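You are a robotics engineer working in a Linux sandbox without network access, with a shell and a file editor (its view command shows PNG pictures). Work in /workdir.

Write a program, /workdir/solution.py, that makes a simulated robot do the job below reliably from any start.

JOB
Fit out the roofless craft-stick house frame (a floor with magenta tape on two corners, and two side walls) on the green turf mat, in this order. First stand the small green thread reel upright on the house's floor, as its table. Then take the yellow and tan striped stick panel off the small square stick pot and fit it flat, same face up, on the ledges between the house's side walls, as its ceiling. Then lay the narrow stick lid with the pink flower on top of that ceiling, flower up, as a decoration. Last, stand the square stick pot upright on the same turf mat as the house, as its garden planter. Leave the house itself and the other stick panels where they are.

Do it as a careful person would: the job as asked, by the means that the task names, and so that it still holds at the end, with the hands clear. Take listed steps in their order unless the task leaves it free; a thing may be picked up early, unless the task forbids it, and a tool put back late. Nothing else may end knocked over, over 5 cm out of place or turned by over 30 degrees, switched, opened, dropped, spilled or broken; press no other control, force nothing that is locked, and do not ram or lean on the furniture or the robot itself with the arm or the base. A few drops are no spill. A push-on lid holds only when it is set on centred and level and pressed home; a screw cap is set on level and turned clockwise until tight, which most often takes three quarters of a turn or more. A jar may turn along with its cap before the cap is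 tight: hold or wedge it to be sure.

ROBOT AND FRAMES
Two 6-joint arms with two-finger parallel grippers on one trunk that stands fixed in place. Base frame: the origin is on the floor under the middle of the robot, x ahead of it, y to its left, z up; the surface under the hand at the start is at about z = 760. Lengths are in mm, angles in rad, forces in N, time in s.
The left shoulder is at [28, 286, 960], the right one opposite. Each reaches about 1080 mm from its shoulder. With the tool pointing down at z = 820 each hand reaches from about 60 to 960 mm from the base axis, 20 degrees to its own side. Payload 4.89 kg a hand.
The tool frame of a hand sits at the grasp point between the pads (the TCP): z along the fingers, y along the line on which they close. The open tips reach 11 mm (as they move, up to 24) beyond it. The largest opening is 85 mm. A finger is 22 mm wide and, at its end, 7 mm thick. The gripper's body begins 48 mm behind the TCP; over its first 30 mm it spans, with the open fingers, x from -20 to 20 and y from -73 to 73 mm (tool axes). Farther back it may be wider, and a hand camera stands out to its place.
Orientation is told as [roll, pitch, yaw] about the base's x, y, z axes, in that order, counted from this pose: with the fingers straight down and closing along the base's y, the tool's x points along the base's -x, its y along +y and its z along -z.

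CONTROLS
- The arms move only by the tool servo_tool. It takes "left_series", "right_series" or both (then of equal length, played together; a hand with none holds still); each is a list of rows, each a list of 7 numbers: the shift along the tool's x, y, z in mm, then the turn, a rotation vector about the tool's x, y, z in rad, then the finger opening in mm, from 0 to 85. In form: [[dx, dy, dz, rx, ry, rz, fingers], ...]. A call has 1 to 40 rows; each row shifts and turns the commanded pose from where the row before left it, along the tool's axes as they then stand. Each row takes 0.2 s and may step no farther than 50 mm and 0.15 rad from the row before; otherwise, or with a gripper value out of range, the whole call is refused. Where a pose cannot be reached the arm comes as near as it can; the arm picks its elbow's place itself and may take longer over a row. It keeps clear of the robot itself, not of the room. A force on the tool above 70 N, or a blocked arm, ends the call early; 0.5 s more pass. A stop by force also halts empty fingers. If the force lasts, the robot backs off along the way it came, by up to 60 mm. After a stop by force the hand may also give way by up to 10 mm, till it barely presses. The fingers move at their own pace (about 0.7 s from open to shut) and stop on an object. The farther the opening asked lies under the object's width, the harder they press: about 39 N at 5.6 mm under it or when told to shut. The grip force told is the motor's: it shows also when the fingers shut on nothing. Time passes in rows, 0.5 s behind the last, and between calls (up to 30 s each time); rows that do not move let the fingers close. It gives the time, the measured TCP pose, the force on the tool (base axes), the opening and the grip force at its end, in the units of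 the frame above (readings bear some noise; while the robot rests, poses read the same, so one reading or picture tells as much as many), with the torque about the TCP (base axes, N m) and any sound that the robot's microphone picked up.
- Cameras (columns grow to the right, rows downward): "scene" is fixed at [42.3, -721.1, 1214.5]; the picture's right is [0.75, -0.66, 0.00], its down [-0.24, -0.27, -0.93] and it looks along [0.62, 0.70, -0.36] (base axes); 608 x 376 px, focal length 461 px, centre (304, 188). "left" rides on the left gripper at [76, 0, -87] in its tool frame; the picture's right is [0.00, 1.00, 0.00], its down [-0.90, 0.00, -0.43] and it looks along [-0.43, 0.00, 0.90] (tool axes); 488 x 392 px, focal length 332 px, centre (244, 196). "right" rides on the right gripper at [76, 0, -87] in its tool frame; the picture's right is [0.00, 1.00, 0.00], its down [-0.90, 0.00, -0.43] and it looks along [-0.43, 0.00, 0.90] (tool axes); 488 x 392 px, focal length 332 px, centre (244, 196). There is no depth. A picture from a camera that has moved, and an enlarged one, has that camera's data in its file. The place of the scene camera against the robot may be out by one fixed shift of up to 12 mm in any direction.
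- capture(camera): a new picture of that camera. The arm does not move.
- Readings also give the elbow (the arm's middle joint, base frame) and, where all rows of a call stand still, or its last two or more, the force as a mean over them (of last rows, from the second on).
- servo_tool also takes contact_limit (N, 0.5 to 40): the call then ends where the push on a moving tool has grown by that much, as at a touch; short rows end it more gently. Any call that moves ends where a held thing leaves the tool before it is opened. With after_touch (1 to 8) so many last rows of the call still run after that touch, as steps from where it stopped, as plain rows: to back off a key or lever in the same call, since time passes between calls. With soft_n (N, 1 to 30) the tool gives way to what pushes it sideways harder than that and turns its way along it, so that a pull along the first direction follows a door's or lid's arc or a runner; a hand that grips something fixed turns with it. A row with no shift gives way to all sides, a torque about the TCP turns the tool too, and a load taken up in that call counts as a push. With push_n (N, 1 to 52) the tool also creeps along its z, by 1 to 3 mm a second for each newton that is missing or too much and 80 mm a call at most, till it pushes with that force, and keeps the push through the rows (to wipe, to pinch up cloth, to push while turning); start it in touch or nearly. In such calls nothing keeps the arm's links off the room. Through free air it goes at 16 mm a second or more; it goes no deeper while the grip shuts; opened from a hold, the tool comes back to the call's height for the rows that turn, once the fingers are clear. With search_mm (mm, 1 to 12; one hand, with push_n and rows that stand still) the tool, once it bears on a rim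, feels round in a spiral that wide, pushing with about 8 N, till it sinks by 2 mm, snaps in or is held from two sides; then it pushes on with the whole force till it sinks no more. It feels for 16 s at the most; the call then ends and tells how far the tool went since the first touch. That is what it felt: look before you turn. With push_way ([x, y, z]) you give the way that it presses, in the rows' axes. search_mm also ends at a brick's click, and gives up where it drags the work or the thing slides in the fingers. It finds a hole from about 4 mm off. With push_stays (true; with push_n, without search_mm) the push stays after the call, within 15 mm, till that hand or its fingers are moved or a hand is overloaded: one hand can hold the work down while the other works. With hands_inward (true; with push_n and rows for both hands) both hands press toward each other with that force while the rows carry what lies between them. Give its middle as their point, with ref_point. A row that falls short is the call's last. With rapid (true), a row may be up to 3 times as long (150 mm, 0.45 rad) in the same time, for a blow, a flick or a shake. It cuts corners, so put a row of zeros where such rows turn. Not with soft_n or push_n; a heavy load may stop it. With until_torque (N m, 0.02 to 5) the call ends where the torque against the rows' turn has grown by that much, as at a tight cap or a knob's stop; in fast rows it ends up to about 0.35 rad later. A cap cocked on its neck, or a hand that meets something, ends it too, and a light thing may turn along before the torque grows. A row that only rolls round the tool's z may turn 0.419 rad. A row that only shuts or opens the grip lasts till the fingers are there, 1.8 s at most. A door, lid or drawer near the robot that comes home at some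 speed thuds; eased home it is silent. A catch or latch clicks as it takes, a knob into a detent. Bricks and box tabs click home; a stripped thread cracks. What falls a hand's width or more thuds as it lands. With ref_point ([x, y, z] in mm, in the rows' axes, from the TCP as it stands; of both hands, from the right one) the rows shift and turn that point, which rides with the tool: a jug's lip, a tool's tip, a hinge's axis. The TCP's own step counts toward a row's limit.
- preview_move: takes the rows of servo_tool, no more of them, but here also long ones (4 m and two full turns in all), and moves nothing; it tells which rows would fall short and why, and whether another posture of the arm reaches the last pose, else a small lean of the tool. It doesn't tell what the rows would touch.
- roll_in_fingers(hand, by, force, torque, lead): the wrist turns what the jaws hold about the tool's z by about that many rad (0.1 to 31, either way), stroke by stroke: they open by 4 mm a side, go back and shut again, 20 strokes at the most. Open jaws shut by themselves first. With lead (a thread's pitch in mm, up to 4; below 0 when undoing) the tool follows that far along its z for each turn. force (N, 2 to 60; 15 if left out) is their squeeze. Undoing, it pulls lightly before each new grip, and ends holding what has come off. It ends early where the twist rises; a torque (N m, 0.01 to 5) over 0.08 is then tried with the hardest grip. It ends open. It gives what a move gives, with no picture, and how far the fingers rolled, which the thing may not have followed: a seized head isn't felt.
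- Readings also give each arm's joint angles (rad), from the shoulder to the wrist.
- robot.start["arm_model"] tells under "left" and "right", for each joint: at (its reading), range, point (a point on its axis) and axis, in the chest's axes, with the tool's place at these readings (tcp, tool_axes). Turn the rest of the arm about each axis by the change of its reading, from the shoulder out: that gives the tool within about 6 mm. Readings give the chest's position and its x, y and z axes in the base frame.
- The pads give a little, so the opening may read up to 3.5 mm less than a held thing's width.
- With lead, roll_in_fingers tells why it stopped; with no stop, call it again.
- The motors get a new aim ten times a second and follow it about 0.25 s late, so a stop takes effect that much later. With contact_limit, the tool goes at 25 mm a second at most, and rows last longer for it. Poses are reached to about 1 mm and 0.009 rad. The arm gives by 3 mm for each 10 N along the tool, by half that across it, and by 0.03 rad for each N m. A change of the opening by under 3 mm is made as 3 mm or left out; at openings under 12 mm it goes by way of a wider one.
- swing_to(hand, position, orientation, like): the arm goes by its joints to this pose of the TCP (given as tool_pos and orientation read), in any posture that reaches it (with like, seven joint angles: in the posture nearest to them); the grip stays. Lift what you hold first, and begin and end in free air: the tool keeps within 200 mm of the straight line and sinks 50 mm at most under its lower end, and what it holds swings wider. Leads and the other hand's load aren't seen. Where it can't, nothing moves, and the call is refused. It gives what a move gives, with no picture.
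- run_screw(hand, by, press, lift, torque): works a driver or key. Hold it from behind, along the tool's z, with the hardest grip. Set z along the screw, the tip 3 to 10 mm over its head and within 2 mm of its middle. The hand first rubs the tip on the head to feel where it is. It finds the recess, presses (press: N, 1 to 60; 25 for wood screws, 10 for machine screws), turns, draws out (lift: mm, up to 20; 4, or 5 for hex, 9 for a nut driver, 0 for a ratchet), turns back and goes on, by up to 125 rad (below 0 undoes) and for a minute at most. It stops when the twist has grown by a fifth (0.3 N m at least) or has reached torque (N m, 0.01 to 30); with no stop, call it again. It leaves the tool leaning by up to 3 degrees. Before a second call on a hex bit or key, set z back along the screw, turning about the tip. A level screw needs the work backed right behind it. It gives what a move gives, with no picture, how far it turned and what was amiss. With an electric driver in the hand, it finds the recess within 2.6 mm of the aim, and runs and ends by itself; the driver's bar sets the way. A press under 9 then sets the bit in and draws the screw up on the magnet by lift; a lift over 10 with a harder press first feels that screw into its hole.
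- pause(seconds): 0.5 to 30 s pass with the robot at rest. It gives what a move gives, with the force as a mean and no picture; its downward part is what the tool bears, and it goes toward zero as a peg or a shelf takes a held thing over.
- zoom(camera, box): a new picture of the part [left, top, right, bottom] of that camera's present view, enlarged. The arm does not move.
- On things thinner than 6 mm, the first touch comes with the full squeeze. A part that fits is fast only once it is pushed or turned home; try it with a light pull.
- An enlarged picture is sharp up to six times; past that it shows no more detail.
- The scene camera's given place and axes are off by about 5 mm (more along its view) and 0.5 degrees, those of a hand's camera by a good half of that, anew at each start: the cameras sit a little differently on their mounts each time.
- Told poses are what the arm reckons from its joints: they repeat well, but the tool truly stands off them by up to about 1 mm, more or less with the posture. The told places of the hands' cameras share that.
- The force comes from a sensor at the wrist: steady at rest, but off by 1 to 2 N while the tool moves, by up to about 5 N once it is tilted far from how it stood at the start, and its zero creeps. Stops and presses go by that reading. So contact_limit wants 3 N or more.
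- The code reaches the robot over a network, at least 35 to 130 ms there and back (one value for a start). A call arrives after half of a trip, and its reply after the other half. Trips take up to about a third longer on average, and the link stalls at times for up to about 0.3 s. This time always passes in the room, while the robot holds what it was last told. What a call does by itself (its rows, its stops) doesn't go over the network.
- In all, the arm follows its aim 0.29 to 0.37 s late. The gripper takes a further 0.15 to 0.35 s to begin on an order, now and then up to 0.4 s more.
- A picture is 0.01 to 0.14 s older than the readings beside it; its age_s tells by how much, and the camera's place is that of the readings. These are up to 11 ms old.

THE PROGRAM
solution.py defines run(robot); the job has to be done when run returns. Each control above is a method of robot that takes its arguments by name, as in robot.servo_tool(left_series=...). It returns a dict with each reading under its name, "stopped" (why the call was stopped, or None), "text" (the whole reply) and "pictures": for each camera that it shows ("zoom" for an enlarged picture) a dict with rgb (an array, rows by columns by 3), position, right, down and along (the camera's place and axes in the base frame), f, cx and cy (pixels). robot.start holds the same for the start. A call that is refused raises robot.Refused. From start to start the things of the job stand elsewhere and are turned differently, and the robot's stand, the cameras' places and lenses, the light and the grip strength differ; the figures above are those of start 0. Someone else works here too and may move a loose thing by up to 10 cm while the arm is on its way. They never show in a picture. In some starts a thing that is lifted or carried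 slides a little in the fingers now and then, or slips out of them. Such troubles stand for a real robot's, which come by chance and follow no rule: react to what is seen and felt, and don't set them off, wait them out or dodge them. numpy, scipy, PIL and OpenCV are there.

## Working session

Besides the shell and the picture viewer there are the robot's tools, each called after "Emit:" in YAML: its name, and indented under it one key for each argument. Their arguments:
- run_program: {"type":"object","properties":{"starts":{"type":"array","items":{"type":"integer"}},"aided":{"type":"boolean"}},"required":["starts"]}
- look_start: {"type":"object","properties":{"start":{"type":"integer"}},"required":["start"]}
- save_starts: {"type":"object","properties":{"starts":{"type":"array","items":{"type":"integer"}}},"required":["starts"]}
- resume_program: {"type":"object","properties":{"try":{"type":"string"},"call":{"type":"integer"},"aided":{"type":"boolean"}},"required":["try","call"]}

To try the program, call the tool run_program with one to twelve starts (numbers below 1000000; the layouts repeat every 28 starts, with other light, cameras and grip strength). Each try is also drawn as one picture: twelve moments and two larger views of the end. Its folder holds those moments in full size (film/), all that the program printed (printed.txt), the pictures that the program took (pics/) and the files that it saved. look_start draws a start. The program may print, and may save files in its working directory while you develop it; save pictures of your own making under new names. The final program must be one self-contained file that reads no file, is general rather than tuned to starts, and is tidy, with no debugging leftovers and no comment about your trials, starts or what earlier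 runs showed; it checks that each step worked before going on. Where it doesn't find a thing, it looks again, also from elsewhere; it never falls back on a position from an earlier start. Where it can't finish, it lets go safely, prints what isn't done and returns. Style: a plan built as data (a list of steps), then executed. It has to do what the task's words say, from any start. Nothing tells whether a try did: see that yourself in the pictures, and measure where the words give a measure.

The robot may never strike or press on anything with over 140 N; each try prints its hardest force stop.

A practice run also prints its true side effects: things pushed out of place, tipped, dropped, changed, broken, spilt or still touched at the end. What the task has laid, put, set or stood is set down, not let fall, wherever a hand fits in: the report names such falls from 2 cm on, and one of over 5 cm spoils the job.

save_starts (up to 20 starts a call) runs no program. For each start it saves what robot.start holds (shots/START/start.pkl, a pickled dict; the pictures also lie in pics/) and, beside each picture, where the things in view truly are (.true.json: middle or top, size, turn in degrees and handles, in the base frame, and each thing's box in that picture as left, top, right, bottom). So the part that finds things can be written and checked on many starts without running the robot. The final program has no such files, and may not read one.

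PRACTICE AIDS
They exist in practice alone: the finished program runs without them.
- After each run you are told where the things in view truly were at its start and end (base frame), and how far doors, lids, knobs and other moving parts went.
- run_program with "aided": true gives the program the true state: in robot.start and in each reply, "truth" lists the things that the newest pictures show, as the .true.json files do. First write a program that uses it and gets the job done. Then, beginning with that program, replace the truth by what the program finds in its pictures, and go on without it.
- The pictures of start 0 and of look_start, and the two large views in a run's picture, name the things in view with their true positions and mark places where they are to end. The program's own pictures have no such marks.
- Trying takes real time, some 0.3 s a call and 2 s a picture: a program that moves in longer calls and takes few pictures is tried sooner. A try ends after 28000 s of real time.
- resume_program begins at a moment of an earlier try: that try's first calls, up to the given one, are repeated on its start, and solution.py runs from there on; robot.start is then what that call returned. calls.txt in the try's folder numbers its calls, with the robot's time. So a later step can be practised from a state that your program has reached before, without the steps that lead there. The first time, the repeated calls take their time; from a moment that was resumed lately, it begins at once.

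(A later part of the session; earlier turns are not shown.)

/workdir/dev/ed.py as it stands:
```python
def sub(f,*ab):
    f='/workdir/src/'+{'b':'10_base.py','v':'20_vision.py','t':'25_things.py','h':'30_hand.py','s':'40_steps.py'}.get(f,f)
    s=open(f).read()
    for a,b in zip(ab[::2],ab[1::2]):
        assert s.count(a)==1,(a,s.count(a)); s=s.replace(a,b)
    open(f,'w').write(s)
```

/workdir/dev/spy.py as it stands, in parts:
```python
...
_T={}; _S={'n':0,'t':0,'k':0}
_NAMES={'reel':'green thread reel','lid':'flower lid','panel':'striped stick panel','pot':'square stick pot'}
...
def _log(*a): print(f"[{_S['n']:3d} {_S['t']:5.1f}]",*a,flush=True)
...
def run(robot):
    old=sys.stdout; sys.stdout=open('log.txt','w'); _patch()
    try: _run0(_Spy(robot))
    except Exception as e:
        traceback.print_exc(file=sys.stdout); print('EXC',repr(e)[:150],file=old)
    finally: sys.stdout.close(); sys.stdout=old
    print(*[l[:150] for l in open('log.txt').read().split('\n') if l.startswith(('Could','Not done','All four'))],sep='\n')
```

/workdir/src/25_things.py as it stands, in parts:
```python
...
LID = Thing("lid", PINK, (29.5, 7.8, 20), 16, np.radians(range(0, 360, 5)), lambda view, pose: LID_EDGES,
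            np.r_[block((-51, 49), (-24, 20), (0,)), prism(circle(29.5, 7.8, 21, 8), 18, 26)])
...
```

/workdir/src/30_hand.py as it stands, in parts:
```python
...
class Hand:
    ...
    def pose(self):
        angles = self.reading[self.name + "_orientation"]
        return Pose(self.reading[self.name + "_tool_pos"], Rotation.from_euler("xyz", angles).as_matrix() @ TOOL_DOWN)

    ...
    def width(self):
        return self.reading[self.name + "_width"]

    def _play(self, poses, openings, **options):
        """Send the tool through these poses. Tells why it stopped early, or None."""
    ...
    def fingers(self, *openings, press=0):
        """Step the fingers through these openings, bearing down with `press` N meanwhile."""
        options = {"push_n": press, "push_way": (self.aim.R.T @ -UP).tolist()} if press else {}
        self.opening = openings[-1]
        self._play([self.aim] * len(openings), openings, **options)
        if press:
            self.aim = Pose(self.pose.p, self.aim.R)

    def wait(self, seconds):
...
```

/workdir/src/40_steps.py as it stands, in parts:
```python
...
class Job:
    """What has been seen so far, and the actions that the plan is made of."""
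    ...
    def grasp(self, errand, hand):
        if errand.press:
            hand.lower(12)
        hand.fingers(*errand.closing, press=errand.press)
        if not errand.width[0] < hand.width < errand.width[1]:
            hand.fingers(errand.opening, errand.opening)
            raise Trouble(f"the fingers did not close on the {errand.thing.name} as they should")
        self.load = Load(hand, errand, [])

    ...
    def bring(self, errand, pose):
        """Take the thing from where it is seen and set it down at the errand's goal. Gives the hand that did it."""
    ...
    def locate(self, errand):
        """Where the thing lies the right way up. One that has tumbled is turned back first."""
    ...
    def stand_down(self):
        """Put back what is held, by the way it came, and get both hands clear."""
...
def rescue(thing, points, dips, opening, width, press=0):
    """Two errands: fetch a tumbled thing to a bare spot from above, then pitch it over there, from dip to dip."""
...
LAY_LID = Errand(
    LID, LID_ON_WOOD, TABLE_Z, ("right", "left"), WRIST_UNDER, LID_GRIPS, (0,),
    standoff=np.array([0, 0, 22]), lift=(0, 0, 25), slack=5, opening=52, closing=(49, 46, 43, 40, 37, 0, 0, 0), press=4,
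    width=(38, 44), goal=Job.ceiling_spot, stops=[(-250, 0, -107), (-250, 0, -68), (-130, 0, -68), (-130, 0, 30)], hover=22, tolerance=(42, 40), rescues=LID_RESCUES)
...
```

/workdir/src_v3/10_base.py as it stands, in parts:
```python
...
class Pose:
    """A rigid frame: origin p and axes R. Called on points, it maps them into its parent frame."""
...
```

```bash
cd /workdir && cat src/20_vision.py src/25_things.py
```

```text
# ---------------------------------------------------------------- pictures

LIGHT, WOOD, PALE, GREEN, THREAD, PINK, MAGENTA, TURF, PAPER = range(9)


def ramp(value, low, high):
    return np.clip((value - low) / (high - low), 0, 1)


class View:
    """A picture with its camera's pose, split into maps that tell how much each pixel has of a colour."""

    def __init__(self, picture, camera, white, hiding=()):
        self.camera, self.f = camera, picture["f"]
        self.centre = np.array([picture["cx"], picture["cy"]]) - 0.5
        smooth = cv2.GaussianBlur(picture["rgb"].astype(np.float32), (0, 0), 0.7) / white
        light = smooth.mean(axis=2)
        r, g, b = smooth.transpose(2, 0, 1) / (3 * light + 0.1)
        self.maps = np.array([
            ramp(light, 0.1, 1.0),
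            ramp(r - b, 0.05, 0.14) * ramp(r - g, -0.05, -0.01) * ramp(g - b, 0.02, 0.06),
            ramp(b / (g + 1e-3), 0.42, 0.7),
            ramp(g - r, 0.04, 0.2) * ramp(b - r, -0.05, 0.0),
            ramp(g - r, 0.03, 0.13),
            ramp(r + b - 2 * g, 0.04, 0.18),
            ramp(r + b - 2 * g, -0.03, 0.6),
            ramp(g - r, -0.01, 0.03) * ramp(light, 0.65, 0.5) * ramp(g - b, 0.0, 0.03),
            ramp(np.maximum(abs(r - g), abs(b - g)), 0.09, 0.05) * ramp(light, 0.2, 0.3),
        ], np.float32)
        hidden = np.zeros(light.shape, np.uint8)
        for solid in hiding:
            cv2.fillConvexPoly(hidden, cv2.convexHull(self.project(solid).round().astype(np.int32)), 1)
        self.maps[:, hidden > 0] = np.nan

    def project(self, points):
        local = self.camera.inverse()(points)
        return self.centre + self.f * local[..., :2] / np.maximum(local[..., 2:], 1.0)

    def on_level(self, pixels, z):
        """Where the rays through these pixels meet the height z."""
        flat = (np.asarray(pixels, float) - self.centre) / self.f
        rays = np.concatenate([flat, np.ones_like(flat[..., :1])], axis=-1) @ self.camera.R.T
        return self.camera.p + rays * (z - self.camera.p[2]) / np.minimum(rays[..., 2:], -1e-3)

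    def pixel_size(self, point):
        return self.camera.inverse()(point)[2] / self.f

    def sample(self, colour, pixels):
        """How much of `colour` these pixels have; NaN where they are out of sight."""
        u, v = np.moveaxis(pixels, -1, 0)
        return ndimage.map_coordinates(self.maps, [np.broadcast_to(colour, u.shape), v, u], order=1, cval=np.nan)

    def patches(self, colour, threshold=0.5):
        """The centre and radius, in pixels, of the largest circle in each patch of this colour."""
        mask = cv2.morphologyEx((self.maps[colour] > threshold).astype(np.uint8), cv2.MORPH_CLOSE, np.ones((3, 3)))
        labels, count = ndimage.label(ndimage.binary_fill_holes(mask))
        depth = cv2.distanceTransform(np.pad(labels > 0, 1).astype(np.uint8), cv2.DIST_L2, 5)[1:-1, 1:-1]
        peaks = ndimage.maximum_position(depth, labels, range(1, count + 1)) if count else []
        return [(np.array(peak[::-1], float), depth[peak]) for peak in peaks]


class Edges:
    """Points on a thing's edges, each with the colour that ends there and the directions outward and along."""

    def __init__(self, rows):
        self.rows = np.array(rows, float)
        self.colour = self.rows[:, 0]
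        self.points, self.outward, self.along = self.rows[:, 1:4], self.rows[:, 4:7], self.rows[:, 7:]

    def __add__(self, other):
        return Edges(np.r_[self.rows, other.rows])

    def seen(self, view, pose):
        """The points' pixels, and for each the step in pixels that leads 1 mm out across the edge."""
        pixels = view.project(pose(self.points))
        normal = (view.project(pose(self.points + self.along)) - pixels)[:, ::-1] * [1, -1]
        side = np.sign((normal * (view.project(pose(self.points + self.outward)) - pixels)).sum(axis=1))
        return pixels, normal * (side / (np.linalg.norm(normal, axis=1) * view.pixel_size(pose.p) + 1e-9))[:, None]


def joined(parts):
    return sum(parts[1:], parts[0])


def edge(colour, start, end, outward, spacing=4.0):
    start, span = np.array(start, float), np.subtract(end, start)
    length = np.linalg.norm(span)
    count = max(1, round(length / spacing))
    return Edges([[colour, *(start + span * (k + 0.5) / count), *outward, *(span / length)] for k in range(count)])


def rim(colour, corners, z, spacing=4.0):
    """Level edges from corner to corner, with the colour on their left."""
    sides = []
    for (x0, y0), (x1, y1) in zip(corners, corners[1:]):
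        outward = np.array([y1 - y0, x0 - x1, 0]) / math.hypot(x1 - x0, y1 - y0)
        sides.append(edge(colour, (x0, y0, z), (x1, y1, z), outward, spacing))
    return joined(sides)


def circle(x, y, radius, count=24, start=0.0, span=2 * math.pi):
    return [(x + radius * math.cos(a), y + radius * math.sin(a)) for a in start + np.linspace(0, span, count + 1)]


def block(xs, ys, zs):
    return np.array([(x, y, z) for x in xs for y in ys for z in zs], float)


def agreement(view, edges, pose, gap=2.0, shifts=np.zeros(3)):
    """From 0 to 1, how well the picture shows these edges at `pose`, for each of the `shifts`."""
    pixels, step = view.project(pose(edges.points) + shifts[..., None, :]), gap * edges.seen(view, pose)[1]
    fall = view.sample(edges.colour, pixels - step) - view.sample(edges.colour, pixels + step)
    return np.nansum(fall, axis=-1) / np.maximum(np.isfinite(fall).sum(axis=-1), 0.6 * len(edges.rows))


def refine(view, edges, pose, free=(0, 1, 5), reaches=(4, 3, 2, 2)):
    """Move `pose` till its edges lie on the picture's. `free` picks from its shifts (0-2) and turns (3-5)."""
    def nudged(values):
        change = np.zeros(6)
        change[list(free)] = values
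        return pose @ Pose(change[:3], turn(change[3:] / 50))

    for reach in reaches:
        pixels, step = edges.seen(view, pose)
        offsets = np.linspace(-reach, reach, 21)
        fall = np.maximum(-np.diff(view.sample(edges.colour, pixels + offsets[:, None, None] * step), axis=0), 0)
        fall = np.where(np.isfinite(fall).all(axis=0), fall, 0)
        found = (offsets[1:] - reach / 20) @ fall ** 3 / ((fall ** 3).sum(axis=0) + 1e-12)
        weight = np.minimum(fall.sum(axis=0) / 0.5, 1)

        def misfit(values):
            moved = ((view.project(nudged(values)(edges.points)) - pixels) * step).sum(axis=1)
            return np.r_[weight * (moved * view.pixel_size(pose.p) ** 2 - found), 0.05 * values]

        pose = nudged(optimize.least_squares(misfit, np.zeros(len(free)), loss="cauchy", f_scale=reach / 4).x)
    return pose


def grid(*axes):
    return np.stack(np.meshgrid(*axes, indexing="ij"), axis=-1).reshape(-1, len(axes))


def finger_edges(opening):
    """The outline of the dark finger pads against something lighter, in the tool's frame."""
    tip, parts = tip_reach(opening), []
    for side in (-1, 1):
        y = side * opening / 2
        parts += [edge(LIGHT, (-6, y, tip), (6, y, tip), (0, 0, -1), 1.5),
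                  edge(LIGHT, (-11, y, tip - 7), (-11, y, tip - 25), (1, 0, 0), 2),
                  edge(LIGHT, (9.8, y + side, tip - 1.2), (9.8, y + 5 * side, tip - 1.2), (-1, 0, -1), 0.7)]
    return joined(parts)


def finger_solids(opening):
    """What the gripper hides from its own camera, in the tool's frame."""
    half, tip = opening / 2, tip_reach(opening)
    for side in (-1, 1):
        yield block((-12, 12), (side * (half - 1), side * (half + 9)), (tip + 1, tip - 38))
        yield np.r_[block((-14, 14), (side * half, side * (half + 14)), (tip - 14,)),
                    block((-14, 14), (side * half, side * (half + 28)), (tip - 40,)),
                    block((-20, 20), (side * half, side * 75), (-60,))]


def mount_from_fingers(view, opening):
    """How clearly the fingers show in a view given in the tool's frame, and where the camera then really sits."""
    edges, steps = finger_edges(opening), np.arange(-9, 9.1, 1.0)
    shifts = grid(steps, steps, 1.5 * steps[::2]) @ view.camera.R.T
    tool = Pose(shifts[agreement(view, edges, Pose(), 1.5, shifts).argmax()])
    tool = refine(view, edges, tool, (0, 1, 2, 5), (2, 1.5, 1.5, 1.5))
    return agreement(view, edges, tool), tool.inverse() @ view.camera


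# ---------------------------------------------------------------- the things of the job

TABLE_Z = 760.0
FLOOR_OVER_MAT = 20.0
CEILING_OVER_FLOOR = 75.0
PANEL_ON_POT = 49.0


def prism(corners, bottom, top):
    return np.array([(x, y, z) for x, y in corners for z in (bottom, top)], float)


def silhouette(colour, solid):
    """For a convex solid, a function that gives the edges of its outline in a view."""
    def edges(view, pose):
        corners = solid[cv2.convexHull(view.project(pose(solid)).astype(np.float32), returnPoints=False)[:, 0]]
        eye = pose.inverse()(view.camera.p)
        sides = []
        for start, end in zip(corners, np.roll(corners, -1, axis=0)):
            normal = np.cross(end - start, start - eye)
            normal *= np.sign(normal @ (start - solid.mean(axis=0))) / np.linalg.norm(normal)
            sides.append(edge(colour, start, end, normal))
        return joined(sides)
    return edges


# A thing's frame has its origin on the face that it rests on; the panel's lies on its top face.
# `key` is the middle of its largest patch of `colour`, and `radius` the size of that patch.
Thing = namedtuple("Thing", "name colour key radius yaws edges solid")

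REEL_SOLID = prism(circle(0, 0, 16)[1:], 0, 20)
REEL_EDGES = rim(GREEN, circle(0, 0, 16), 20) + rim(GREEN, circle(0, 0, 6.2, 12)[::-1], 20)
REEL = Thing("reel", GREEN, (0, 0, 16), 16, [0], lambda view, pose: REEL_EDGES, REEL_SOLID)

PANEL_STRIPES = joined([edge(PALE, (-50, y, 0), (50, y, 0), (0, side, 0), 6)
                        for y, side in ((35, 1), (15, -1), (-15, 1), (-25, -1))])
PANEL_EDGES = joined([PANEL_STRIPES]
                     + [edge(WOOD, (56.3 * s, -55, 0), (56.3 * s, 55, 0), (s, 0, 0), 10) for s in (-1, 1)]
                     + [edge(WOOD, (-50, 55 * s, 0), (50, 55 * s, 0), (0, s, 0), 6) for s in (-1, 1)])
PANEL = Thing("panel", WOOD, (0, 0, 0), 55, np.radians(range(0, 360, 5)), lambda view, pose: PANEL_EDGES,
              block((-57, 57), (-55, 55), (-4, 0)))
PANEL_IN_HOUSE = PANEL._replace(edges=lambda view, pose: PANEL_STRIPES)

LID_MARKS = joined([rim(PINK, circle(29.5 + 14.7 * math.cos(a), 7.8 + 14.7 * math.sin(a), 6.7, 4, a - 1.3, 2.6), 20)
                    for a in np.radians(range(-20, 340, 72))]
                   + [edge(PINK, (-44 + 2 * s, -17, 3), (-42.2 + 2 * s, 16, 3), (s, 0, 0)) for s in (-1, 1)])
LID_EDGES = LID_MARKS + rim(WOOD, [(5, 19.4), (-22, 17.5)], 2) + rim(WOOD, [(-38, -20), (30, -23.6)], 2)
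LID = Thing("lid", PINK, (29.5, 7.8, 20), 16, np.radians(range(0, 360, 5)), lambda view, pose: LID_EDGES,
            np.r_[block((-51, 49), (-24, 20), (0,)), prism(circle(29.5, 7.8, 21, 8), 18, 26)])
LID_ON_WOOD = LID._replace(edges=lambda view, pose: LID_MARKS)

POT_RIM = np.array([(29.3, 37.6), (-28.7, 30.6), (-29.3, -37.6), (28.7, -30.6)])
POT_SOLID = np.r_[prism(POT_RIM, 33, 43.5), prism(0.96 * POT_RIM, 0, 1)]
POT = Thing("pot", WOOD, (0, 0, 30), 31, np.radians(range(-90, 90, 6)), silhouette(WOOD, POT_SOLID), POT_SOLID)



def tumbled(name, colour, solid, radius, yaws=range(-90, 90, 6)):
    """A thing as it may lie after a fall, known by its outline alone."""
    return Thing(name, colour, solid.mean(axis=0), radius, np.radians(yaws), silhouette(colour, solid), solid)


TIPPED_REEL = tumbled("tipped reel", THREAD, prism(circle(16, 0, 15)[1:], -10, 10)[:, ::-1], 11)
TIPPED_POT = tumbled("tipped pot", WOOD, block((-21, 21), (-32, 32), (0, 61)), 26)
UPTURNED_POT = tumbled("upturned pot", WOOD, POT_SOLID * [1, -1, -1] + 43.5 * UP, 31)
UPTURNED_LID = tumbled("upturned lid", WOOD, np.array([(-49, 18, 1), (-49, -14.5, 14), (48, -21, 27), (48, 23, 10)]), 20,
                       range(0, 360, 5))

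# The house's frame lies in the middle of its floor, x leading in from the side with the tapes.
HOUSE_FRONT = joined([edge(MAGENTA, (-55.5, 43.7 * s, 0), (-51, 43.7 * s, 0), (0, -s, 0), 0.5) for s in (-1, 1)]
                     + [edge(MAGENTA, (-49.8, 45 * s, 0), (-49.8, 51 * s, 0), (1, 0, 0), 2) for s in (-1, 1)]
                     + [edge(LIGHT, (-56.6, -40, 0), (-56.6, 40, 0), (-1, 0, 0))])
HOUSE_EDGES = HOUSE_FRONT + edge(WOOD, (56.7, -45, 0), (56.7, 45, 0), (1, 0, 0))
HOUSE_SOLIDS = [block((-60, 65), (-56, 56), (0,)), block((-60, 65), (-64, -56), (136,)), block((-60, 65), (56, 64), (136,)),
                block((-160, 120), (-200, 170), (-FLOOR_OVER_MAT,))]      # floor, walls, and the stand of the mat
TAPE = (-53.0, 49.5)

NEAR_SHIFTS = grid(np.arange(-10, 10.1, 2.5), np.arange(-10, 10.1, 2.5), [0])


def likeness(view, thing, pose):
    return agreement(view, thing.edges(view, pose), pose)


def clearest(view, thing, poses, least=0.5):
    """The one of these poses at which the picture shows the thing best, or None if it shows at none."""
    best = max(filter(None, poses), key=lambda pose: likeness(view, thing, pose), default=None)
    return best if best and likeness(view, thing, best) > least else None


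def settled(view, thing, guesses):
    """The thing's pose fitted to the picture, starting close to the best of these guesses."""
    scores = np.array([agreement(view, thing.edges(view, pose), pose, 2.5, NEAR_SHIFTS) for pose in guesses])
    guess, shift = np.unravel_index(scores.argmax(), scores.shape)
    pose = guesses[guess] + NEAR_SHIFTS[shift]
    return refine(view, thing.edges(view, pose), pose, (0, 1, 5) if len(thing.yaws) > 1 else (0, 1))


def spot(view, thing, level, near=(0, 0, 0), within=math.inf):
    """The pose of the thing if the picture shows it resting at this level, else None."""
    poses = []
    for centre, radius in view.patches(thing.colour):
        key = view.on_level(centre, level + thing.key[2])
        if 0.6 < radius * view.pixel_size(key) / thing.radius < 1.6 and np.linalg.norm((key - near)[:2]) < within:
            poses.append(settled(view, thing, [Pose(key, yawed(a)).moved(*-np.array(thing.key)) for a in thing.yaws]))
    return clearest(view, thing, poses)


def best_match(things, sights):
    """Which of these things shows best in any of the (view, level, near, within), and at which pose; else None."""
    found = [(likeness(view, thing, pose), thing, pose) for view, *where in sights for thing in things
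             for pose in [spot(view, thing, *where)] if pose]
    return max(found, key=lambda match: match[0])[1:] if found else None


def sight(view, thing, expected, within, least=0.5):
    """The pose of a thing that ought to be at `expected`, or None if the picture doesn't show it thereabouts."""
    poses = [settled(view, thing, [expected]), spot(view, thing, expected.p[2], expected.p, within)]
    return clearest(view, thing, poses, least)


def spot_house(view):
    """The house's pose, from the pair of magenta patches that has its floor's edges about it; else None."""
    patches = [centre for centre, radius in view.patches(MAGENTA, 0.3) if radius < 0.025 * view.f]
    best_score, best = 0.3, None
    for pair in itertools.combinations(patches, 2):
        eye = view.camera.p
        rays = view.on_level(np.array(pair), eye[2] - 1) - eye
        right, left = sorted(eye + rays * 2 * TAPE[1] / np.linalg.norm(rays[0] - rays[1]), key=lambda p: p[1])
        pose = Pose((left + right) / 2, yawed(math.atan2(right[0] - left[0], left[1] - right[1]))).moved(x=-TAPE[0])
        if TABLE_Z < pose.p[2] < TABLE_Z + 200 and abs(pose.yaw) < rad(45):
            pose = refine(view, HOUSE_EDGES, pose, (0, 1, 2, 5), (6, 4, 3, 2.5))
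            score = agreement(view, HOUSE_EDGES, pose)
            if score > best_score:
                best_score, best = score, pose
    return best
```

```bash
cd /workdir && ls runs | tail -8 && grep -n -i "left the tool\|Could not\|left the" runs/033_start3/log.txt | head -20; cat dev/spy.py; cat dev/x7.py
```

```text
029_start39
029_start40
031_start32
032_start32
033_start2
033_start3
033_start4
033_start5
142:[182 313.5] STOP servo_tool stopped in row 5 (right hand): the held thing left the tool; the commanded pose is now the measured one [473.8, -325.3, 785.9] [-0.5, 0.0, 8.4] 37.3 []
144:Could not lay the lid on the ceiling: the up lid has slipped in the fingers
163:[214 366.9] STOP servo_tool stopped in row 4 (right hand): the held thing left the tool; the commanded pose is now the measured one [468.3, -324.2, 784.3] [-0.6, 0.5, 0.2] 46.4 []
164:Could not lay the lid on the ceiling: the fingers did not close on the lid as they should
181:[243 416.4] STOP servo_tool stopped in row 3 (right hand): the held thing left the tool; the commanded pose is now the measured one [469.6, -323.6, 784.7] [-0.6, 0.4, 0.6] 43.2 []
183:Could not lay the lid on the ceiling: the lid has slipped in the fingers


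# ======== dev logging
import pickle,sys,traceback
np.set_printoptions(precision=1,suppress=True,linewidth=200)
_T={}; _S={'n':0,'t':0,'k':0}
_NAMES={'reel':'green thread reel','lid':'flower lid','panel':'striped stick panel','pot':'square stick pot'}
def _true(name):
    o=_T.get(_NAMES.get(name,name))
    if o is None: return None
    P=Pose(o.get('centre',o.get('top')),yawed(rad(o['yaw'])))
    if name=='reel': return Pose(P.p-[0,0,10])
    if name=='lid': return P@Pose([0,3.1,-13],yawed(rad(-6.3)))
    if name=='panel': return P@Pose([0,0,2],yawed(rad(90)))
    if name=='pot': return P@Pose(R=yawed(rad(90)))@Pose([-1.1,3.1,-23])
    return Pose(P.p,yawed(rad(4.5)))
def _err(name,pose):
    if name.split()[-1] in _NAMES and ' ' in name:
        o=_T.get(_NAMES[name.split()[-1]]); return o and f"true {o['centre']} {o['yaw']} tilt {o['tilt']}"
    t=_true(name)
    if t is None: return ''
    return f"err {pose.p-t.p} {math.degrees(wrap(pose.yaw-t.yaw,math.pi)):.1f} tilt {_T[_NAMES.get(name,name)].get('tilt')}"
def _log(*a): print(f"[{_S['n']:3d} {_S['t']:5.1f}]",*a,flush=True)
class _Spy:
    def __init__(s,r):
        s.r=r; s.start=r.start; s.Refused=r.Refused
        for o in r.start.get('truth',[]): _T[o['name']]=o
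    def __getattr__(s,k):
        def f(**a):
            _S['n']+=1; o=getattr(s.r,k)(**a); _S['t']=o.get('time_s',_S['t'])
            for t in o.get('truth',[]): _T[t['name']]=t
            snd=[l for l in o.get('text','').split('\n') if 'sound' in l.lower() or 'heard' in l.lower()]
            if (o.get('stopped') and 'as much as was asked' not in o['stopped']) or snd:
                h='left' if 'left_series' in a else 'right'
                _log('STOP',k,(o.get('stopped') or '')[:130],o.get(h+'_tool_pos'),o.get(h+'_force'),o.get(h+'_width'),snd)
            if k=='swing_to': _log('swing',a['hand'],np.array(a['position']))
            return o
        return f
def _patch():
    g=globals(); v0=Hand._view
    def _view(s,pic):
        v=v0(s,pic); _S['k']+=1; v.k=_S['k']
        pickle.dump(dict(pic=pic,tool=(s.pose.p,s.pose.R),mount=(s.mount.p,s.mount.R),white=s.white,width=s.width,hand=s.name,truth=dict(_T)),open(f"v{v.k:02d}.pkl",'wb')); return v
    Hand._view=_view
    c0=clearest
    def cl(view,thing,poses,*a):
        poses=list(poses); r=c0(view,thing,poses,*a)
        if sys._getframe(1).f_code.co_name=='sight' or (r and sys._getframe(2).f_code.co_name!='sight'):
            _log(f'v{view.k:02d}',thing.name,[round(float(likeness(view,thing,p)),2) if p else None for p in poses],*((r.p,round(math.degrees(r.yaw)),_err(thing.name,r)) if r else ('NONE',)))
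        return r
    g['clearest']=cl
    h0=spot_house
    def sh(view):
        r=h0(view); _log(f'v{view.k:02d} house',*((round(float(agreement(view,HOUSE_EDGES,r)),2),r.p,_err('house frame floor',r)) if r else ('NONE',))); return r
    g['spot_house']=sh
    def after(cls,name,say):
        f0=getattr(cls,name)
        def f(s,*a,**k):
            r=f0(s,*a,**k); _log(name,*say(s,r,*a)); return r
        setattr(cls,name,f)
    after(Job,'choose',lambda s,r,e,p,goal:(r.hand.name,round(math.degrees((p@r.turn).yaw)),[i for i,x in enumerate(e.grips) if x is r.grip],'crowd',round(float(s.crowding(p@r.turn@r.grip.take)),1),'goal',goal.p,'house',_err('house frame floor',s.house)))
    after(Job,'grasp',lambda s,r,e,h:(h.width,h.pose.p))
    def inhand(s):
        h,n=s.load.hand,s.load.errand.thing.name; o=_T.get(_NAMES.get(n.split()[-1],n))
        return (n,h.pose.p,'w',h.width,'g',h.reading.get(h.name+'_grasp_force'))+(('in tool',h.pose.inverse()(o['centre']),'tilt',o['tilt']) if o else ())
    after(Job,'carry',lambda s,r,*a:inhand(s))
    after(Hand,'wait',lambda s,r,*a:[(n,_T[v]['centre'],_T[v]['yaw'],_T[v]['tilt']) for n,v in _NAMES.items() if v in _T])
    after(Job,'search',lambda s,r,*a:(r[0].name,r[1].p,round(math.degrees(r[1].yaw)),_err(r[0].name,r[1])))
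    after(Job,'in_place',lambda s,r,*a:(r,))
    after(Job,'watch',lambda s,r,e,w,h:('hold',r.p,round(math.degrees(math.atan2(r.R[1,2],r.R[0,2])),1),'in house',(s.house.inverse()@w.hand.pose@r.inverse()).p))
    after(Hand,'lower',lambda s,r,d:(r,s.pose.p,s.reading.get(s.name+'_force')))
    after(Hand,'overview',lambda s,r,y:(s.name,round(float(s.mount_clarity),2),s.mount.p))
_run0=run
def run(robot):
    old=sys.stdout; sys.stdout=open('log.txt','w'); _patch()
    try: _run0(_Spy(robot))
    except Exception as e:
        traceback.print_exc(file=sys.stdout); print('EXC',repr(e)[:150],file=old)
    finally: sys.stdout.close(); sys.stdout=old
    print(*[l[:150] for l in open('log.txt').read().split('\n') if l.startswith(('Could','Not done','All four'))],sep='\n')

# spoil each thing on purpose before its errand
_d0=Job.deliver; _done=set()
def _deliver(job,e):
    n=e.thing.name
    if e.rescues and n not in _done:
        _done.add(n); t=e.thing._replace(name='up '+n)
        steps={'reel':lambda:rescue(t,[(0,0,3)],(48,52),55,(17,35)),'lid':lambda:rescue(t,[(-36,0,5)],(22,27),52,(25,48),4),
               'pot':lambda:rescue(t,[(0,0,12)],(48,48),85,(51,78))+(TIPPED_POT_RESCUE[1:] if job.house.p[0]<900 else ())}[n]()
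        pose=job.locate(e)
        for s in steps:
            job.bring(s,pose); pose=job.goals[s.thing.name]
        job.stand_down(); _log('SPOILT',_T[_NAMES[n]])
    _d0(job,e)
PLAN=[(x[0],_deliver,*x[2:]) if x[1] is _d0 else x for x in PLAN]
```

```bash
cd /workdir && sed -n 130,205p runs/033_start3/log.txt | cut -c1-260
```

```text
[167 288.4] v43 panel [0.71, None] [900.5  38.8 931.7] 5 err [ 5.5  0.8 -0.3] -0.1 tilt 1
[167 288.4] watch hold [-75.3  -0.   -1. ] 0.6 in house [ 5.1 -0.1 73.5]
[173 299.6] v44 panel [0.72, 0.72] [890.4  38.2 933.2] 5 err [-4.6  0.2  1.2] -0.1 tilt 0
[173 299.6] in_place True
[173 299.6] choose right -136 [1] crowd 2.8 goal [480. -40. 760.] house err [0.4 0.5 1.2] 0.3 tilt None
[176 304.0] v45 up lid [0.82, 0.82] [ 448.8 -349.5  760. ] -136 true [446.0, -347.0, 773.0] -130.0 tilt 0
[176 304.0] v45 up lid [0.82] [ 448.8 -349.5  760. ] -136 true [446.0, -347.0, 773.0] -130.0 tilt 0
[178 305.8] v46 up lid [0.82, 0.82] [ 448.5 -349.1  760. ] -137 true [446.0, -347.0, 773.0] -130.0 tilt 0
[178 305.8] v46 up lid [0.82] [ 448.5 -349.1  760. ] -137 true [446.0, -347.0, 773.0] -130.0 tilt 0
[180 308.7] v47 up lid [0.88, None] [ 448.4 -348.6  760. ] -137 true [446.0, -347.0, 773.0] -130.0 tilt 0
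[180 308.7] v47 up lid [0.88] [ 448.4 -348.6  760. ] -137 true [446.0, -347.0, 773.0] -130.0 tilt 0
[181 310.6] lower True [ 474.1 -325.8  781.5] [0.1, -0.2, 1.0]
[182 313.5] STOP servo_tool stopped in row 5 (right hand): the held thing left the tool; the commanded pose is now the measured one [473.8, -325.3, 785.9] [-0.5, 0.0, 8.4] 37.3 []
[182 313.5] grasp 37.3 [ 473.8 -325.3  785.9]
Could not lay the lid on the ceiling: the up lid has slipped in the fingers
[184 316.8] wait ('reel', [872.0, 37.0, 867.0], 85.0, 180) ('lid', [444.0, -345.0, 773.0], -127.0, 0) ('panel', [895.0, 38.0, 930.0], -85.0, 0) ('pot', [601.0, 180.0, 783.0], -90.0, 0)
[190 329.2] overview right 0.7 [ 76.2   0.5 -86.7]
[192 331.6] overview right 0.7 [ 76.2   0.5 -86.7]
[193 335.4] swing left [ 500.  540. 1080.]
[195 338.7] overview left 0.73 [ 74.1  -1.4 -81. ]
[197 340.4] overview left 0.73 [ 74.1  -1.4 -81. ]
[200 345.4] v48 lid [0.73, 0.1] [ 447.3 -345.5  760. ] -134 err [0.8 1.4 0. ] -0.3 tilt 0
[200 345.4] v49 lid [0.75, 0.16] [ 447.3 -346.1  760. ] -134 err [0.8 0.7 0. ] -0.4 tilt 0
[204 354.5] v53 lid [0.78] [ 446.1 -345.7  760. ] -134 err [-0.4  1.1  0. ] -0.3 tilt 0
[204 354.5] search lid [ 446.1 -345.7  760. ] -134 err [-0.4  1.1  0. ] -0.3 tilt 0
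[204 354.5] choose right -134 [0] crowd 2.6 goal [895.4  38.5 933.2] house err [0.4 0.5 1.2] 0.3 tilt None
[208 359.3] v54 lid [0.88, 0.88] [ 446.4 -347.   760. ] -134 err [-0.1 -0.1  0. ] -0.6 tilt 0
[208 359.3] v54 lid [0.88] [ 446.4 -347.   760. ] -134 err [-0.1 -0.1  0. ] -0.6 tilt 0
[210 361.1] v55 lid [0.9, 0.9] [ 446.6 -347.   760. ] -133 err [ 0.2 -0.2  0. ] -0.2 tilt 0
[210 361.1] v55 lid [0.9] [ 446.6 -347.   760. ] -133 err [ 0.2 -0.2  0. ] -0.2 tilt 0
[212 363.0] v56 lid [0.88, 0.88] [ 446.6 -347.2  760. ] -133 err [ 0.1 -0.3  0. ] 0.2 tilt 0
[212 363.0] v56 lid [0.88] [ 446.6 -347.2  760. ] -133 err [ 0.1 -0.3  0. ] 0.2 tilt 0
[213 364.9] lower True [ 468.8 -324.8  783. ] [-0.4, 0.8, 1.0]
[214 366.9] STOP servo_tool stopped in row 4 (right hand): the held thing left the tool; the commanded pose is now the measured one [468.3, -324.2, 784.3] [-0.6, 0.5, 0.2] 46.4 []
Could not lay the lid on the ceiling: the fingers did not close on the lid as they should
[220 376.9] overview right 0.7 [ 76.2   0.5 -86.7]
[222 379.4] overview right 0.7 [ 76.2   0.5 -86.7]
[224 382.8] overview left 0.73 [ 74.1  -1.4 -81. ]
[226 384.4] overview left 0.73 [ 74.1  -1.4 -81. ]
[229 389.5] v57 lid [0.72, 0.1] [ 446.5 -345.8  760. ] -134 err [-0.  1.  0.] -0.6 tilt 0
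[229 389.5] v58 lid [0.75, 0.17] [ 447.  -346.4  760. ] -134 err [0.5 0.5 0. ] -0.9 tilt 0
[233 398.9] v62 lid [0.79] [ 445.9 -346.4  760. ] -134 err [-0.6  0.5  0. ] -0.6 tilt 0
[233 398.9] search lid [ 445.9 -346.4  760. ] -134 err [-0.6  0.5  0. ] -0.6 tilt 0
[233 398.9] choose right -134 [1] crowd 2.5 goal [895.4  38.5 933.2] house err [0.4 0.5 1.2] 0.3 tilt None
[237 403.8] v63 lid [0.87, 0.87] [ 446.1 -347.   760. ] -134 err [-0.4 -0.1  0. ] -0.8 tilt 0
[237 403.8] v63 lid [0.87] [ 446.1 -347.   760. ] -134 err [-0.4 -0.1  0. ] -0.8 tilt 0
[239 405.6] v64 lid [0.88, 0.88] [ 446.4 -347.3  760. ] -134 err [-0.1 -0.4  0. ] -0.2 tilt 0
[239 405.6] v64 lid [0.88] [ 446.4 -347.3  760. ] -134 err [-0.1 -0.4  0. ] -0.2 tilt 0
[241 407.5] v65 lid [0.88, 0.88] [ 446.7 -347.4  760. ] -133 err [ 0.2 -0.6  0. ] 0.2 tilt 0
[241 407.5] v65 lid [0.88] [ 446.7 -347.4  760. ] -133 err [ 0.2 -0.6  0. ] 0.2 tilt 0
[242 409.5] lower True [ 469.3 -323.8  783.1] [-1.0, 0.8, 1.2]
[243 416.4] STOP servo_tool stopped in row 3 (right hand): the held thing left the tool; the commanded pose is now the measured one [469.6, -323.6, 784.7] [-0.6, 0.4, 0.6] 43.2 []
[243 416.4] grasp 43.2 [ 469.6 -323.6  784.7]
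Could not lay the lid on the ceiling: the lid has slipped in the fingers
[245 419.7] wait ('reel', [872.0, 37.0, 867.0], 85.0, 180) ('lid', [444.0, -346.0, 773.0], -128.0, 0) ('panel', [895.0, 38.0, 930.0], -85.0, 0) ('pot', [601.0, 180.0, 783.0], -90.0, 0)
[250 428.3] overview right 0.7 [ 76.2   0.5 -86.7]
[252 430.8] overview right 0.7 [ 76.2   0.5 -86.7]
[254 434.3] overview left 0.73 [ 74.1  -1.4 -81. ]
[256 436.0] overview left 0.73 [ 74.1  -1.4 -81. ]
[259 440.1] v66 lid [0.72, 0.11] [ 447.7 -346.1  760. ] -134 err [1.2 1.8 0. ] 0.1 tilt 0
[259 440.1] v67 lid [0.76, 0.17] [ 446.7 -345.9  760. ] -135 err [0.2 2.  0. ] -0.6 tilt 0
[263 449.9] v71 lid [0.78] [ 446.5 -346.5  760. ] -134 err [0.  1.4 0. ] -0.1 tilt 0
[263 449.9] search lid [ 446.5 -346.5  760. ] -134 err [0.  1.4 0. ] -0.1 tilt 0
[263 449.9] choose right -134 [2] crowd 2.4 goal [895.4  38.5 933.2] house err [0.4 0.5 1.2] 0.3 tilt None
[267 454.9] v72 lid [0.87, 0.87] [ 446.  -347.2  760. ] -135 err [-0.4  0.7  0. ] -0.6 tilt 0
[267 454.9] v72 lid [0.87] [ 446.  -347.2  760. ] -135 err [-0.4  0.7  0. ] -0.6 tilt 0
[269 456.8] v73 lid [0.88, 0.88] [ 446.8 -347.3  760. ] -134 err [0.4 0.6 0. ] 0.1 tilt 0
[269 456.8] v73 lid [0.88] [ 446.8 -347.3  760. ] -134 err [0.4 0.6 0. ] 0.1 tilt 0
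[271 458.7] v74 lid [0.88, 0.88] [ 446.7 -347.6  760. ] -134 err [0.2 0.3 0. ] 0.4 tilt 0
[271 458.7] v74 lid [0.88] [ 446.7 -347.6  760. ] -134 err [0.2 0.3 0. ] 0.4 tilt 0
[272 460.6] lower True [ 470.8 -322.7  783.4] [-0.4, 0.8, 1.4]
[273 463.9] grasp 40.9 [ 470.7 -321.8  785.1]
[274 464.9] carry lid [ 470.  -322.8  808.7] w 40.9 g 18.6 in tool [27.2  3.1 25.6] tilt 0
[275 466.0] carry lid [ 470.7 -322.3  849. ] w 40.9 g 18.5 in tool [27.2  2.5 26. ] tilt 0
[276 470.5] carry lid [611.6  15.6 849.7] w 40.9 g 17.5 in tool [27.9  2.8 26. ] tilt 0
[277 471.5] carry lid [611.4  14.4 888.5] w 40.9 g 18.3 in tool [27.2  3.4 25.5] tilt 0
```

```bash
cd /workdir && cat > /tmp/e1.py <<'EOF'
exec(open('/workdir/dev/ed.py').read())
sub('h','''        """Step the fingers through these openings, bearing down with `press` N meanwhile."""''','''        """Step the fingers through these openings, bearing down with `press` N. Tells whether all were run."""''',
'''        self._play([self.aim] * len(openings), openings, **options)
        if press:
            self.aim = Pose(self.pose.p, self.aim.R)
''','''        stopped = self._play([self.aim] * len(openings), openings, **options)
        if press:
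            self.aim = Pose(self.pose.p, self.aim.R)
        return not stopped
''')
sub('s','''        hand.fingers(*errand.closing, press=errand.press)
        if not errand.width[0] < hand.width < errand.width[1]:
''','''        shut = any(hand.fingers(*[w for w in errand.closing if w <= max(hand.width, 0)], press=errand.press)
                   for _ in range(3))
        if not (shut and errand.width[0] < hand.width < errand.width[1]):
''')
EOF
python /tmp/e1.py && grep -h "grasp" runs/0{25,26,27,28,29}_start*/log.txt 2>/dev/null | awk '{for(i=1;i<=NF;i++) if($i=="grasp") print $(i+1)}' | sort -n | uniq -c | awk '{printf "%s×%s ", $2,$1}'; echo; cat mk.sh dev/exp.sh
```

```text
1.9×3 2.0×6 2.1×2 30.7×1 31.2×2 31.5×1 31.6×3 31.7×1 31.9×1 32.0×3 32.1×1 40.7×3 40.8×5 40.9×4 41.0×1 55.7×1 65.5×3 65.6×3 65.7×2 
#!/bin/bash
cd /workdir; if [ "$1" = final ]; then cat src/*.py > solution.py; else cat src/*.py dev/spy.py > solution.py; fi; python -m py_compile solution.py
#!/bin/bash
# exp.sh file.py : library + experiment run() + spy
cd /workdir; cat src/*.py "$1" dev/spy.py > solution.py; python3 -c "import ast;ast.parse(open('solution.py').read())"
```

```bash
cd /workdir && cat > dev/x8.py <<'EOF'

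# turn the lid over on purpose, then let locate() turn it back
def _spoil(job):
    e=LAY_LID; t=LID._replace(name='up lid')
    steps=[e._replace(thing=t,placed=t,goal=Job.bare_spot,stops=[(0,0,62)],hover=12),
           rescue(t,[(-36,0,5)],(22,27),52,(25,48),4)[1]._replace(closing=e.closing)]
    pose=job.locate(e)
    for s in steps:
        job.bring(s,pose); pose=job.goals[s.thing.name]
    job.stand_down(); _log('SPOILT',_T[_NAMES['lid']])
def _back(job):
    job.locate(LAY_LID); _log('BACK',_T[_NAMES['lid']])
PLAN=PLAN[:2]+[('spoil',_spoil),('turn back',_back)]
EOF
bash dev/exp.sh dev/x8.py
```

```text
(no output)
```

Emit:
run_program:
  starts: [2,3,4,5]
  aided: true

```text
start 2: the program ran to its end; ended at 358 s after 204 calls; force stops 0; side effects: none; picture: runs/034_start2/film.png
truly, at the start (base frame, mm): green thread reel middle [534.0, 214.0, 770.0], turned -7.0 degrees; house frame floor top [945.0, 38.0, 857.0], turned -86.0 degrees; striped stick panel middle [652.0, 180.0, 807.0], turned -90.0 degrees; house frame ledges top [945.0, 38.0, 928.0], turned -86.0 degrees; flower lid middle [629.0, -315.0, 773.0], turned -160.0 degrees; top of the striped panel top [652.0, 180.0, 809.0], turned -90.0 degrees; square stick pot middle [651.0, 180.0, 783.0], turned -90.0 degrees; green turf mat middle [928.0, 13.0, 833.0], turned -90.0 degrees; roof panel middle [1022.0, -191.0, 895.0], turned -109.0 degrees; maroon bottle cap middle [650.0, -80.0, 766.0], turned -90.0 degrees; pen stand with a star middle [809.0, 342.0, 802.0], turned -114.0 degrees; braided stick pot middle [904.0, 393.0, 887.0], turned -90.0 degrees; white tape liner middle [835.0, -293.0, 832.0], its own corners [[841.0, -269.0, 831.0], [799.0, -342.0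, 829.0], [818.0, -327.0, 831.0], [877.0, -255.0, 837.0]], 100% lying open
truly, at the end (base frame, mm): green thread reel middle [534.0, 214.0, 770.0], turned -7.0 degrees; house frame floor top [945.0, 38.0, 857.0], turned -86.0 degrees; striped stick panel middle [652.0, 180.0, 807.0], turned -90.0 degrees; house frame ledges top [945.0, 38.0, 928.0], turned -86.0 degrees; flower lid middle [535.0, -242.0, 780.0], turned 127.0 degrees; top of the striped panel top [652.0, 180.0, 809.0], turned -90.0 degrees; square stick pot middle [651.0, 180.0, 783.0], turned -90.0 degrees; green turf mat middle [928.0, 13.0, 833.0], turned -90.0 degrees; roof panel middle [1022.0, -191.0, 895.0], turned -109.0 degrees; purple tape piece middle [569.0, -651.0, 764.0], turned -95.0 degrees; purple tape piece middle [571.0, -677.0, 764.0], turned -86.0 degrees; purple tape piece middle [568.0, -703.0, 764.0], turned -92.0 degrees; tape board middle [600.0, -690.0, 761.0], turned -90.0 degrees; purple tape piece middle [570.0, -729.0, 764.0], turned -83.0 degrees; wood chip middle [710.0, -620.0, 761.0], turned -70.0 degrees; wood chip middle [465.0, -775.0, 761.0], turned -30.0 degrees
truly, parts that move: bead box lid turns from 0 (shut) to 150 (open) degrees: -0 at the start, -0 to -0 on the way, -0 at the end
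Could not spoil: the up lid came down on nothing
Could not turn back: the fingers did not close on the upturned lid as they should
Could not turn back: the lid is not to be seen
Could not turn back: the lid is not to be seen
Could not turn back: the lid is not to be seen
Could not turn back: the lid is not to be seen
Could not turn back: the lid is not to be seen
Not done: turn back

start 3: the program ran to its end; ended at 258 s after 144 calls; force stops 0; side effects: none; picture: runs/034_start3/film.png
truly, at the start (base frame, mm): green thread reel middle [630.0, -132.0, 770.0], turned 153.0 degrees; house frame floor top [895.0, 38.0, 857.0], turned -86.0 degrees; striped stick panel middle [602.0, 180.0, 807.0], turned -90.0 degrees; house frame ledges top [895.0, 38.0, 928.0], turned -86.0 degrees; flower lid middle [446.0, -347.0, 773.0], turned -130.0 degrees; top of the striped panel top [602.0, 180.0, 809.0], turned -90.0 degrees; square stick pot middle [601.0, 180.0, 783.0], turned -90.0 degrees; green turf mat middle [878.0, 13.0, 833.0], turned -90.0 degrees; roof panel middle [972.0, -191.0, 895.0], turned -109.0 degrees; white tape liner middle [785.0, -293.0, 832.0], its own corners [[791.0, -269.0, 831.0], [749.0, -342.0, 829.0], [768.0, -327.0, 831.0], [827.0, -255.0, 837.0]], 100% lying open; white tape liner middle [821.0, -259.0, 834.0], its own corners [[791.0, -222.0, 834.0], [841.0, -301.0, 830.0], [851.0, -296.0, 833.0], [815.0, -234.0, 839.0]], 100% lying open; white tape liner middle [837.0, -218.0, 838.0], its own corners [[837.0, -184.0, 837.0], [820.0, -246.0, 836.0], [842.0, -229.0, 838.0], [843.0, -182.0, 838.0]], 100% lying open; craft stick middle [845.0, -241.0, 831.0], turned -40.0 degrees; white tape liner middle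 [838.0, -294.0, 831.0], its own corners [[834.0, -286.0, 831.0], [816.0, -312.0, 831.0], [865.0, -292.0, 832.0], [866.0, -282.0, 830.0]], 100% lying open; bead box lid middle [856.0, -331.0, 857.0], turned to -0.0 degrees (shut 0.0, open 150.0); craft stick middle [855.0, -202.0, 840.0], turned -168.0 degrees
truly, at the end (base frame, mm): green thread reel middle [630.0, -132.0, 770.0], turned 153.0 degrees; house frame floor top [895.0, 38.0, 857.0], turned -86.0 degrees; striped stick panel middle [602.0, 180.0, 807.0], turned -90.0 degrees; house frame ledges top [895.0, 38.0, 928.0], turned -86.0 degrees; flower lid middle [491.0, -52.0, 780.0], turned 125.0 degrees; top of the striped panel top [602.0, 180.0, 809.0], turned -90.0 degrees; square stick pot middle [601.0, 180.0, 783.0], turned -90.0 degrees; green turf mat middle [878.0, 13.0, 833.0], turned -90.0 degrees; roof panel middle [972.0, -191.0, 895.0], turned -109.0 degrees; purple tape piece middle [519.0, -651.0, 764.0], turned -95.0 degrees; purple tape piece middle [521.0, -677.0, 764.0], turned -86.0 degrees; tape board middle [550.0, -690.0, 761.0], turned -90.0 degrees; purple tape piece middle [518.0, -703.0, 764.0], turned -92.0 degrees; wood chip middle [660.0, -620.0, 761.0], turned -70.0 degrees; purple tape piece middle [520.0, -729.0, 764.0], turned -83.0 degrees; round jute trivet middle [762.0, -492.0, 763.0], turned -90.0 degrees
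truly, parts that move: bead box lid turns from 0 (shut) to 150 (open) degrees: -0 at the start, -0 to -0 on the way, -0 at the end
Could not turn back: the fingers did not close on the upturned lid as they should
Could not turn back: the lid is not to be seen
Could not turn back: the lid is not to be seen
Could not turn back: the lid is not to be seen
Could not turn back: the lid is not to be seen
Could not turn back: the lid is not to be seen
Not done: turn back

start 4: the program ran to its end; ended at 256 s after 149 calls; force stops 0; side effects: none; picture: runs/034_start4/film.png
truly, at the start (base frame, mm): green thread reel middle [446.0, 259.0, 770.0], turned 94.0 degrees; house frame floor top [845.0, 88.0, 857.0], turned -85.0 degrees; striped stick panel middle [552.0, 230.0, 807.0], turned -90.0 degrees; house frame ledges top [845.0, 88.0, 928.0], turned -85.0 degrees; flower lid middle [427.0, -227.0, 773.0], turned 162.0 degrees; top of the striped panel top [552.0, 230.0, 809.0], turned -90.0 degrees; square stick pot middle [551.0, 230.0, 783.0], turned -90.0 degrees; green turf mat middle [828.0, 63.0, 833.0], turned -90.0 degrees; roof panel middle [922.0, -141.0, 895.0], turned -109.0 degrees; pen stand with a star middle [709.0, 392.0, 802.0], turned -114.0 degrees; braided stick pot middle [803.0, 443.0, 887.0], turned -90.0 degrees; olive lattice basket middle [840.0, 395.0, 857.0], turned -122.0 degrees; skewer panel middle [847.0, 207.0, 840.0], turned -83.0 degrees; pink-lined stick pot middle [864.0, 423.0, 883.0], turned -90.0 degrees; maroon bottle cap middle [550.0, -30.0, 766.0], turned -90.0 degrees; wood chip middle [710.0, 30.0, 838.0], turned -115.0 degrees
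truly, at the end (base frame, mm): green thread reel middle [446.0, 259.0, 770.0], turned 94.0 degrees; house frame floor top [845.0, 88.0, 857.0], turned -85.0 degrees; striped stick panel middle [552.0, 230.0, 807.0], turned -90.0 degrees; house frame ledges top [845.0, 88.0, 928.0], turned -85.0 degrees; flower lid middle [464.0, -108.0, 780.0], turned 134.0 degrees; top of the striped panel top [552.0, 230.0, 809.0], turned -90.0 degrees; square stick pot middle [551.0, 230.0, 783.0], turned -90.0 degrees; green turf mat middle [828.0, 63.0, 833.0], turned -90.0 degrees; roof panel middle [922.0, -141.0, 895.0], turned -109.0 degrees; purple tape piece middle [469.0, -601.0, 764.0], turned -95.0 degrees; purple tape piece middle [471.0, -627.0, 764.0], turned -86.0 degrees; tape board middle [500.0, -640.0, 761.0], turned -90.0 degrees; wood chip middle [575.0, -605.0, 761.0], turned -140.0 degrees; purple tape piece middle [468.0, -653.0, 764.0], turned -92.0 degrees; wood chip middle [610.0, -570.0, 761.0], turned -70.0 degrees; purple tape piece middle [470.0, -679.0, 764.0], turned -83.0 degrees
truly, parts that move: bead box lid turns from 0 (shut) to 150 (open) degrees: -0 at the start, -0 to -0 on the way, -0 at the end
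Could not turn back: the fingers did not close on the upturned lid as they should
Could not turn back: the lid is not to be seen
Could not turn back: the lid is not to be seen
Could not turn back: the lid is not to be seen
Could not turn back: the lid is not to be seen
Could not turn back: the lid is not to be seen
Not done: turn back

start 5: the program ran to its end; ended at 255 s after 144 calls; force stops 0; side effects: none; picture: runs/034_start5/film.png
truly, at the start (base frame, mm): green thread reel middle [570.0, -88.0, 770.0], turned 56.0 degrees; house frame floor top [945.0, 38.0, 857.0], turned -86.0 degrees; striped stick panel middle [652.0, 180.0, 807.0], turned -90.0 degrees; house frame ledges top [945.0, 38.0, 928.0], turned -86.0 degrees; flower lid middle [552.0, -316.0, 773.0], turned 92.0 degrees; top of the striped panel top [652.0, 180.0, 809.0], turned -90.0 degrees; square stick pot middle [651.0, 180.0, 783.0], turned -90.0 degrees; green turf mat middle [928.0, 13.0, 833.0], turned -90.0 degrees; roof panel middle [1022.0, -191.0, 895.0], turned -109.0 degrees; maroon bottle cap middle [650.0, -80.0, 766.0], turned -90.0 degrees; white tape liner middle [835.0, -293.0, 832.0], its own corners [[841.0, -269.0, 831.0], [799.0, -342.0, 829.0], [818.0, -327.0, 831.0], [877.0, -255.0, 837.0]], 100% lying open
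truly, at the end (base frame, mm): green thread reel middle [570.0, -88.0, 770.0], turned 56.0 degrees; house frame floor top [945.0, 38.0, 857.0], turned -86.0 degrees; striped stick panel middle [652.0, 180.0, 807.0], turned -90.0 degrees; house frame ledges top [945.0, 38.0, 928.0], turned -86.0 degrees; flower lid middle [531.0, -29.0, 780.0], turned 121.0 degrees; top of the striped panel top [652.0, 180.0, 809.0], turned -90.0 degrees; square stick pot middle [651.0, 180.0, 783.0], turned -90.0 degrees; green turf mat middle [928.0, 13.0, 833.0], turned -90.0 degrees; roof panel middle [1022.0, -191.0, 895.0], turned -109.0 degrees; purple tape piece middle [569.0, -651.0, 764.0], turned -95.0 degrees; purple tape piece middle [571.0, -677.0, 764.0], turned -86.0 degrees; purple tape piece middle [568.0, -703.0, 764.0], turned -92.0 degrees; tape board middle [600.0, -690.0, 761.0], turned -90.0 degrees; purple tape piece middle [570.0, -729.0, 764.0], turned -83.0 degrees; wood chip middle [710.0, -620.0, 761.0], turned -70.0 degrees; wood chip middle [465.0, -775.0, 761.0], turned -30.0 degrees
truly, parts that move: bead box lid turns from 0 (shut) to 150 (open) degrees: -0 at the start, -0 to -0 on the way, -0 at the end
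Could not turn back: the fingers did not close on the upturned lid as they should
Could not turn back: the lid is not to be seen
Could not turn back: the lid is not to be seen
Could not turn back: the lid is not to be seen
Could not turn back: the lid is not to be seen
Could not turn back: the lid is not to be seen
Not done: turn back
```

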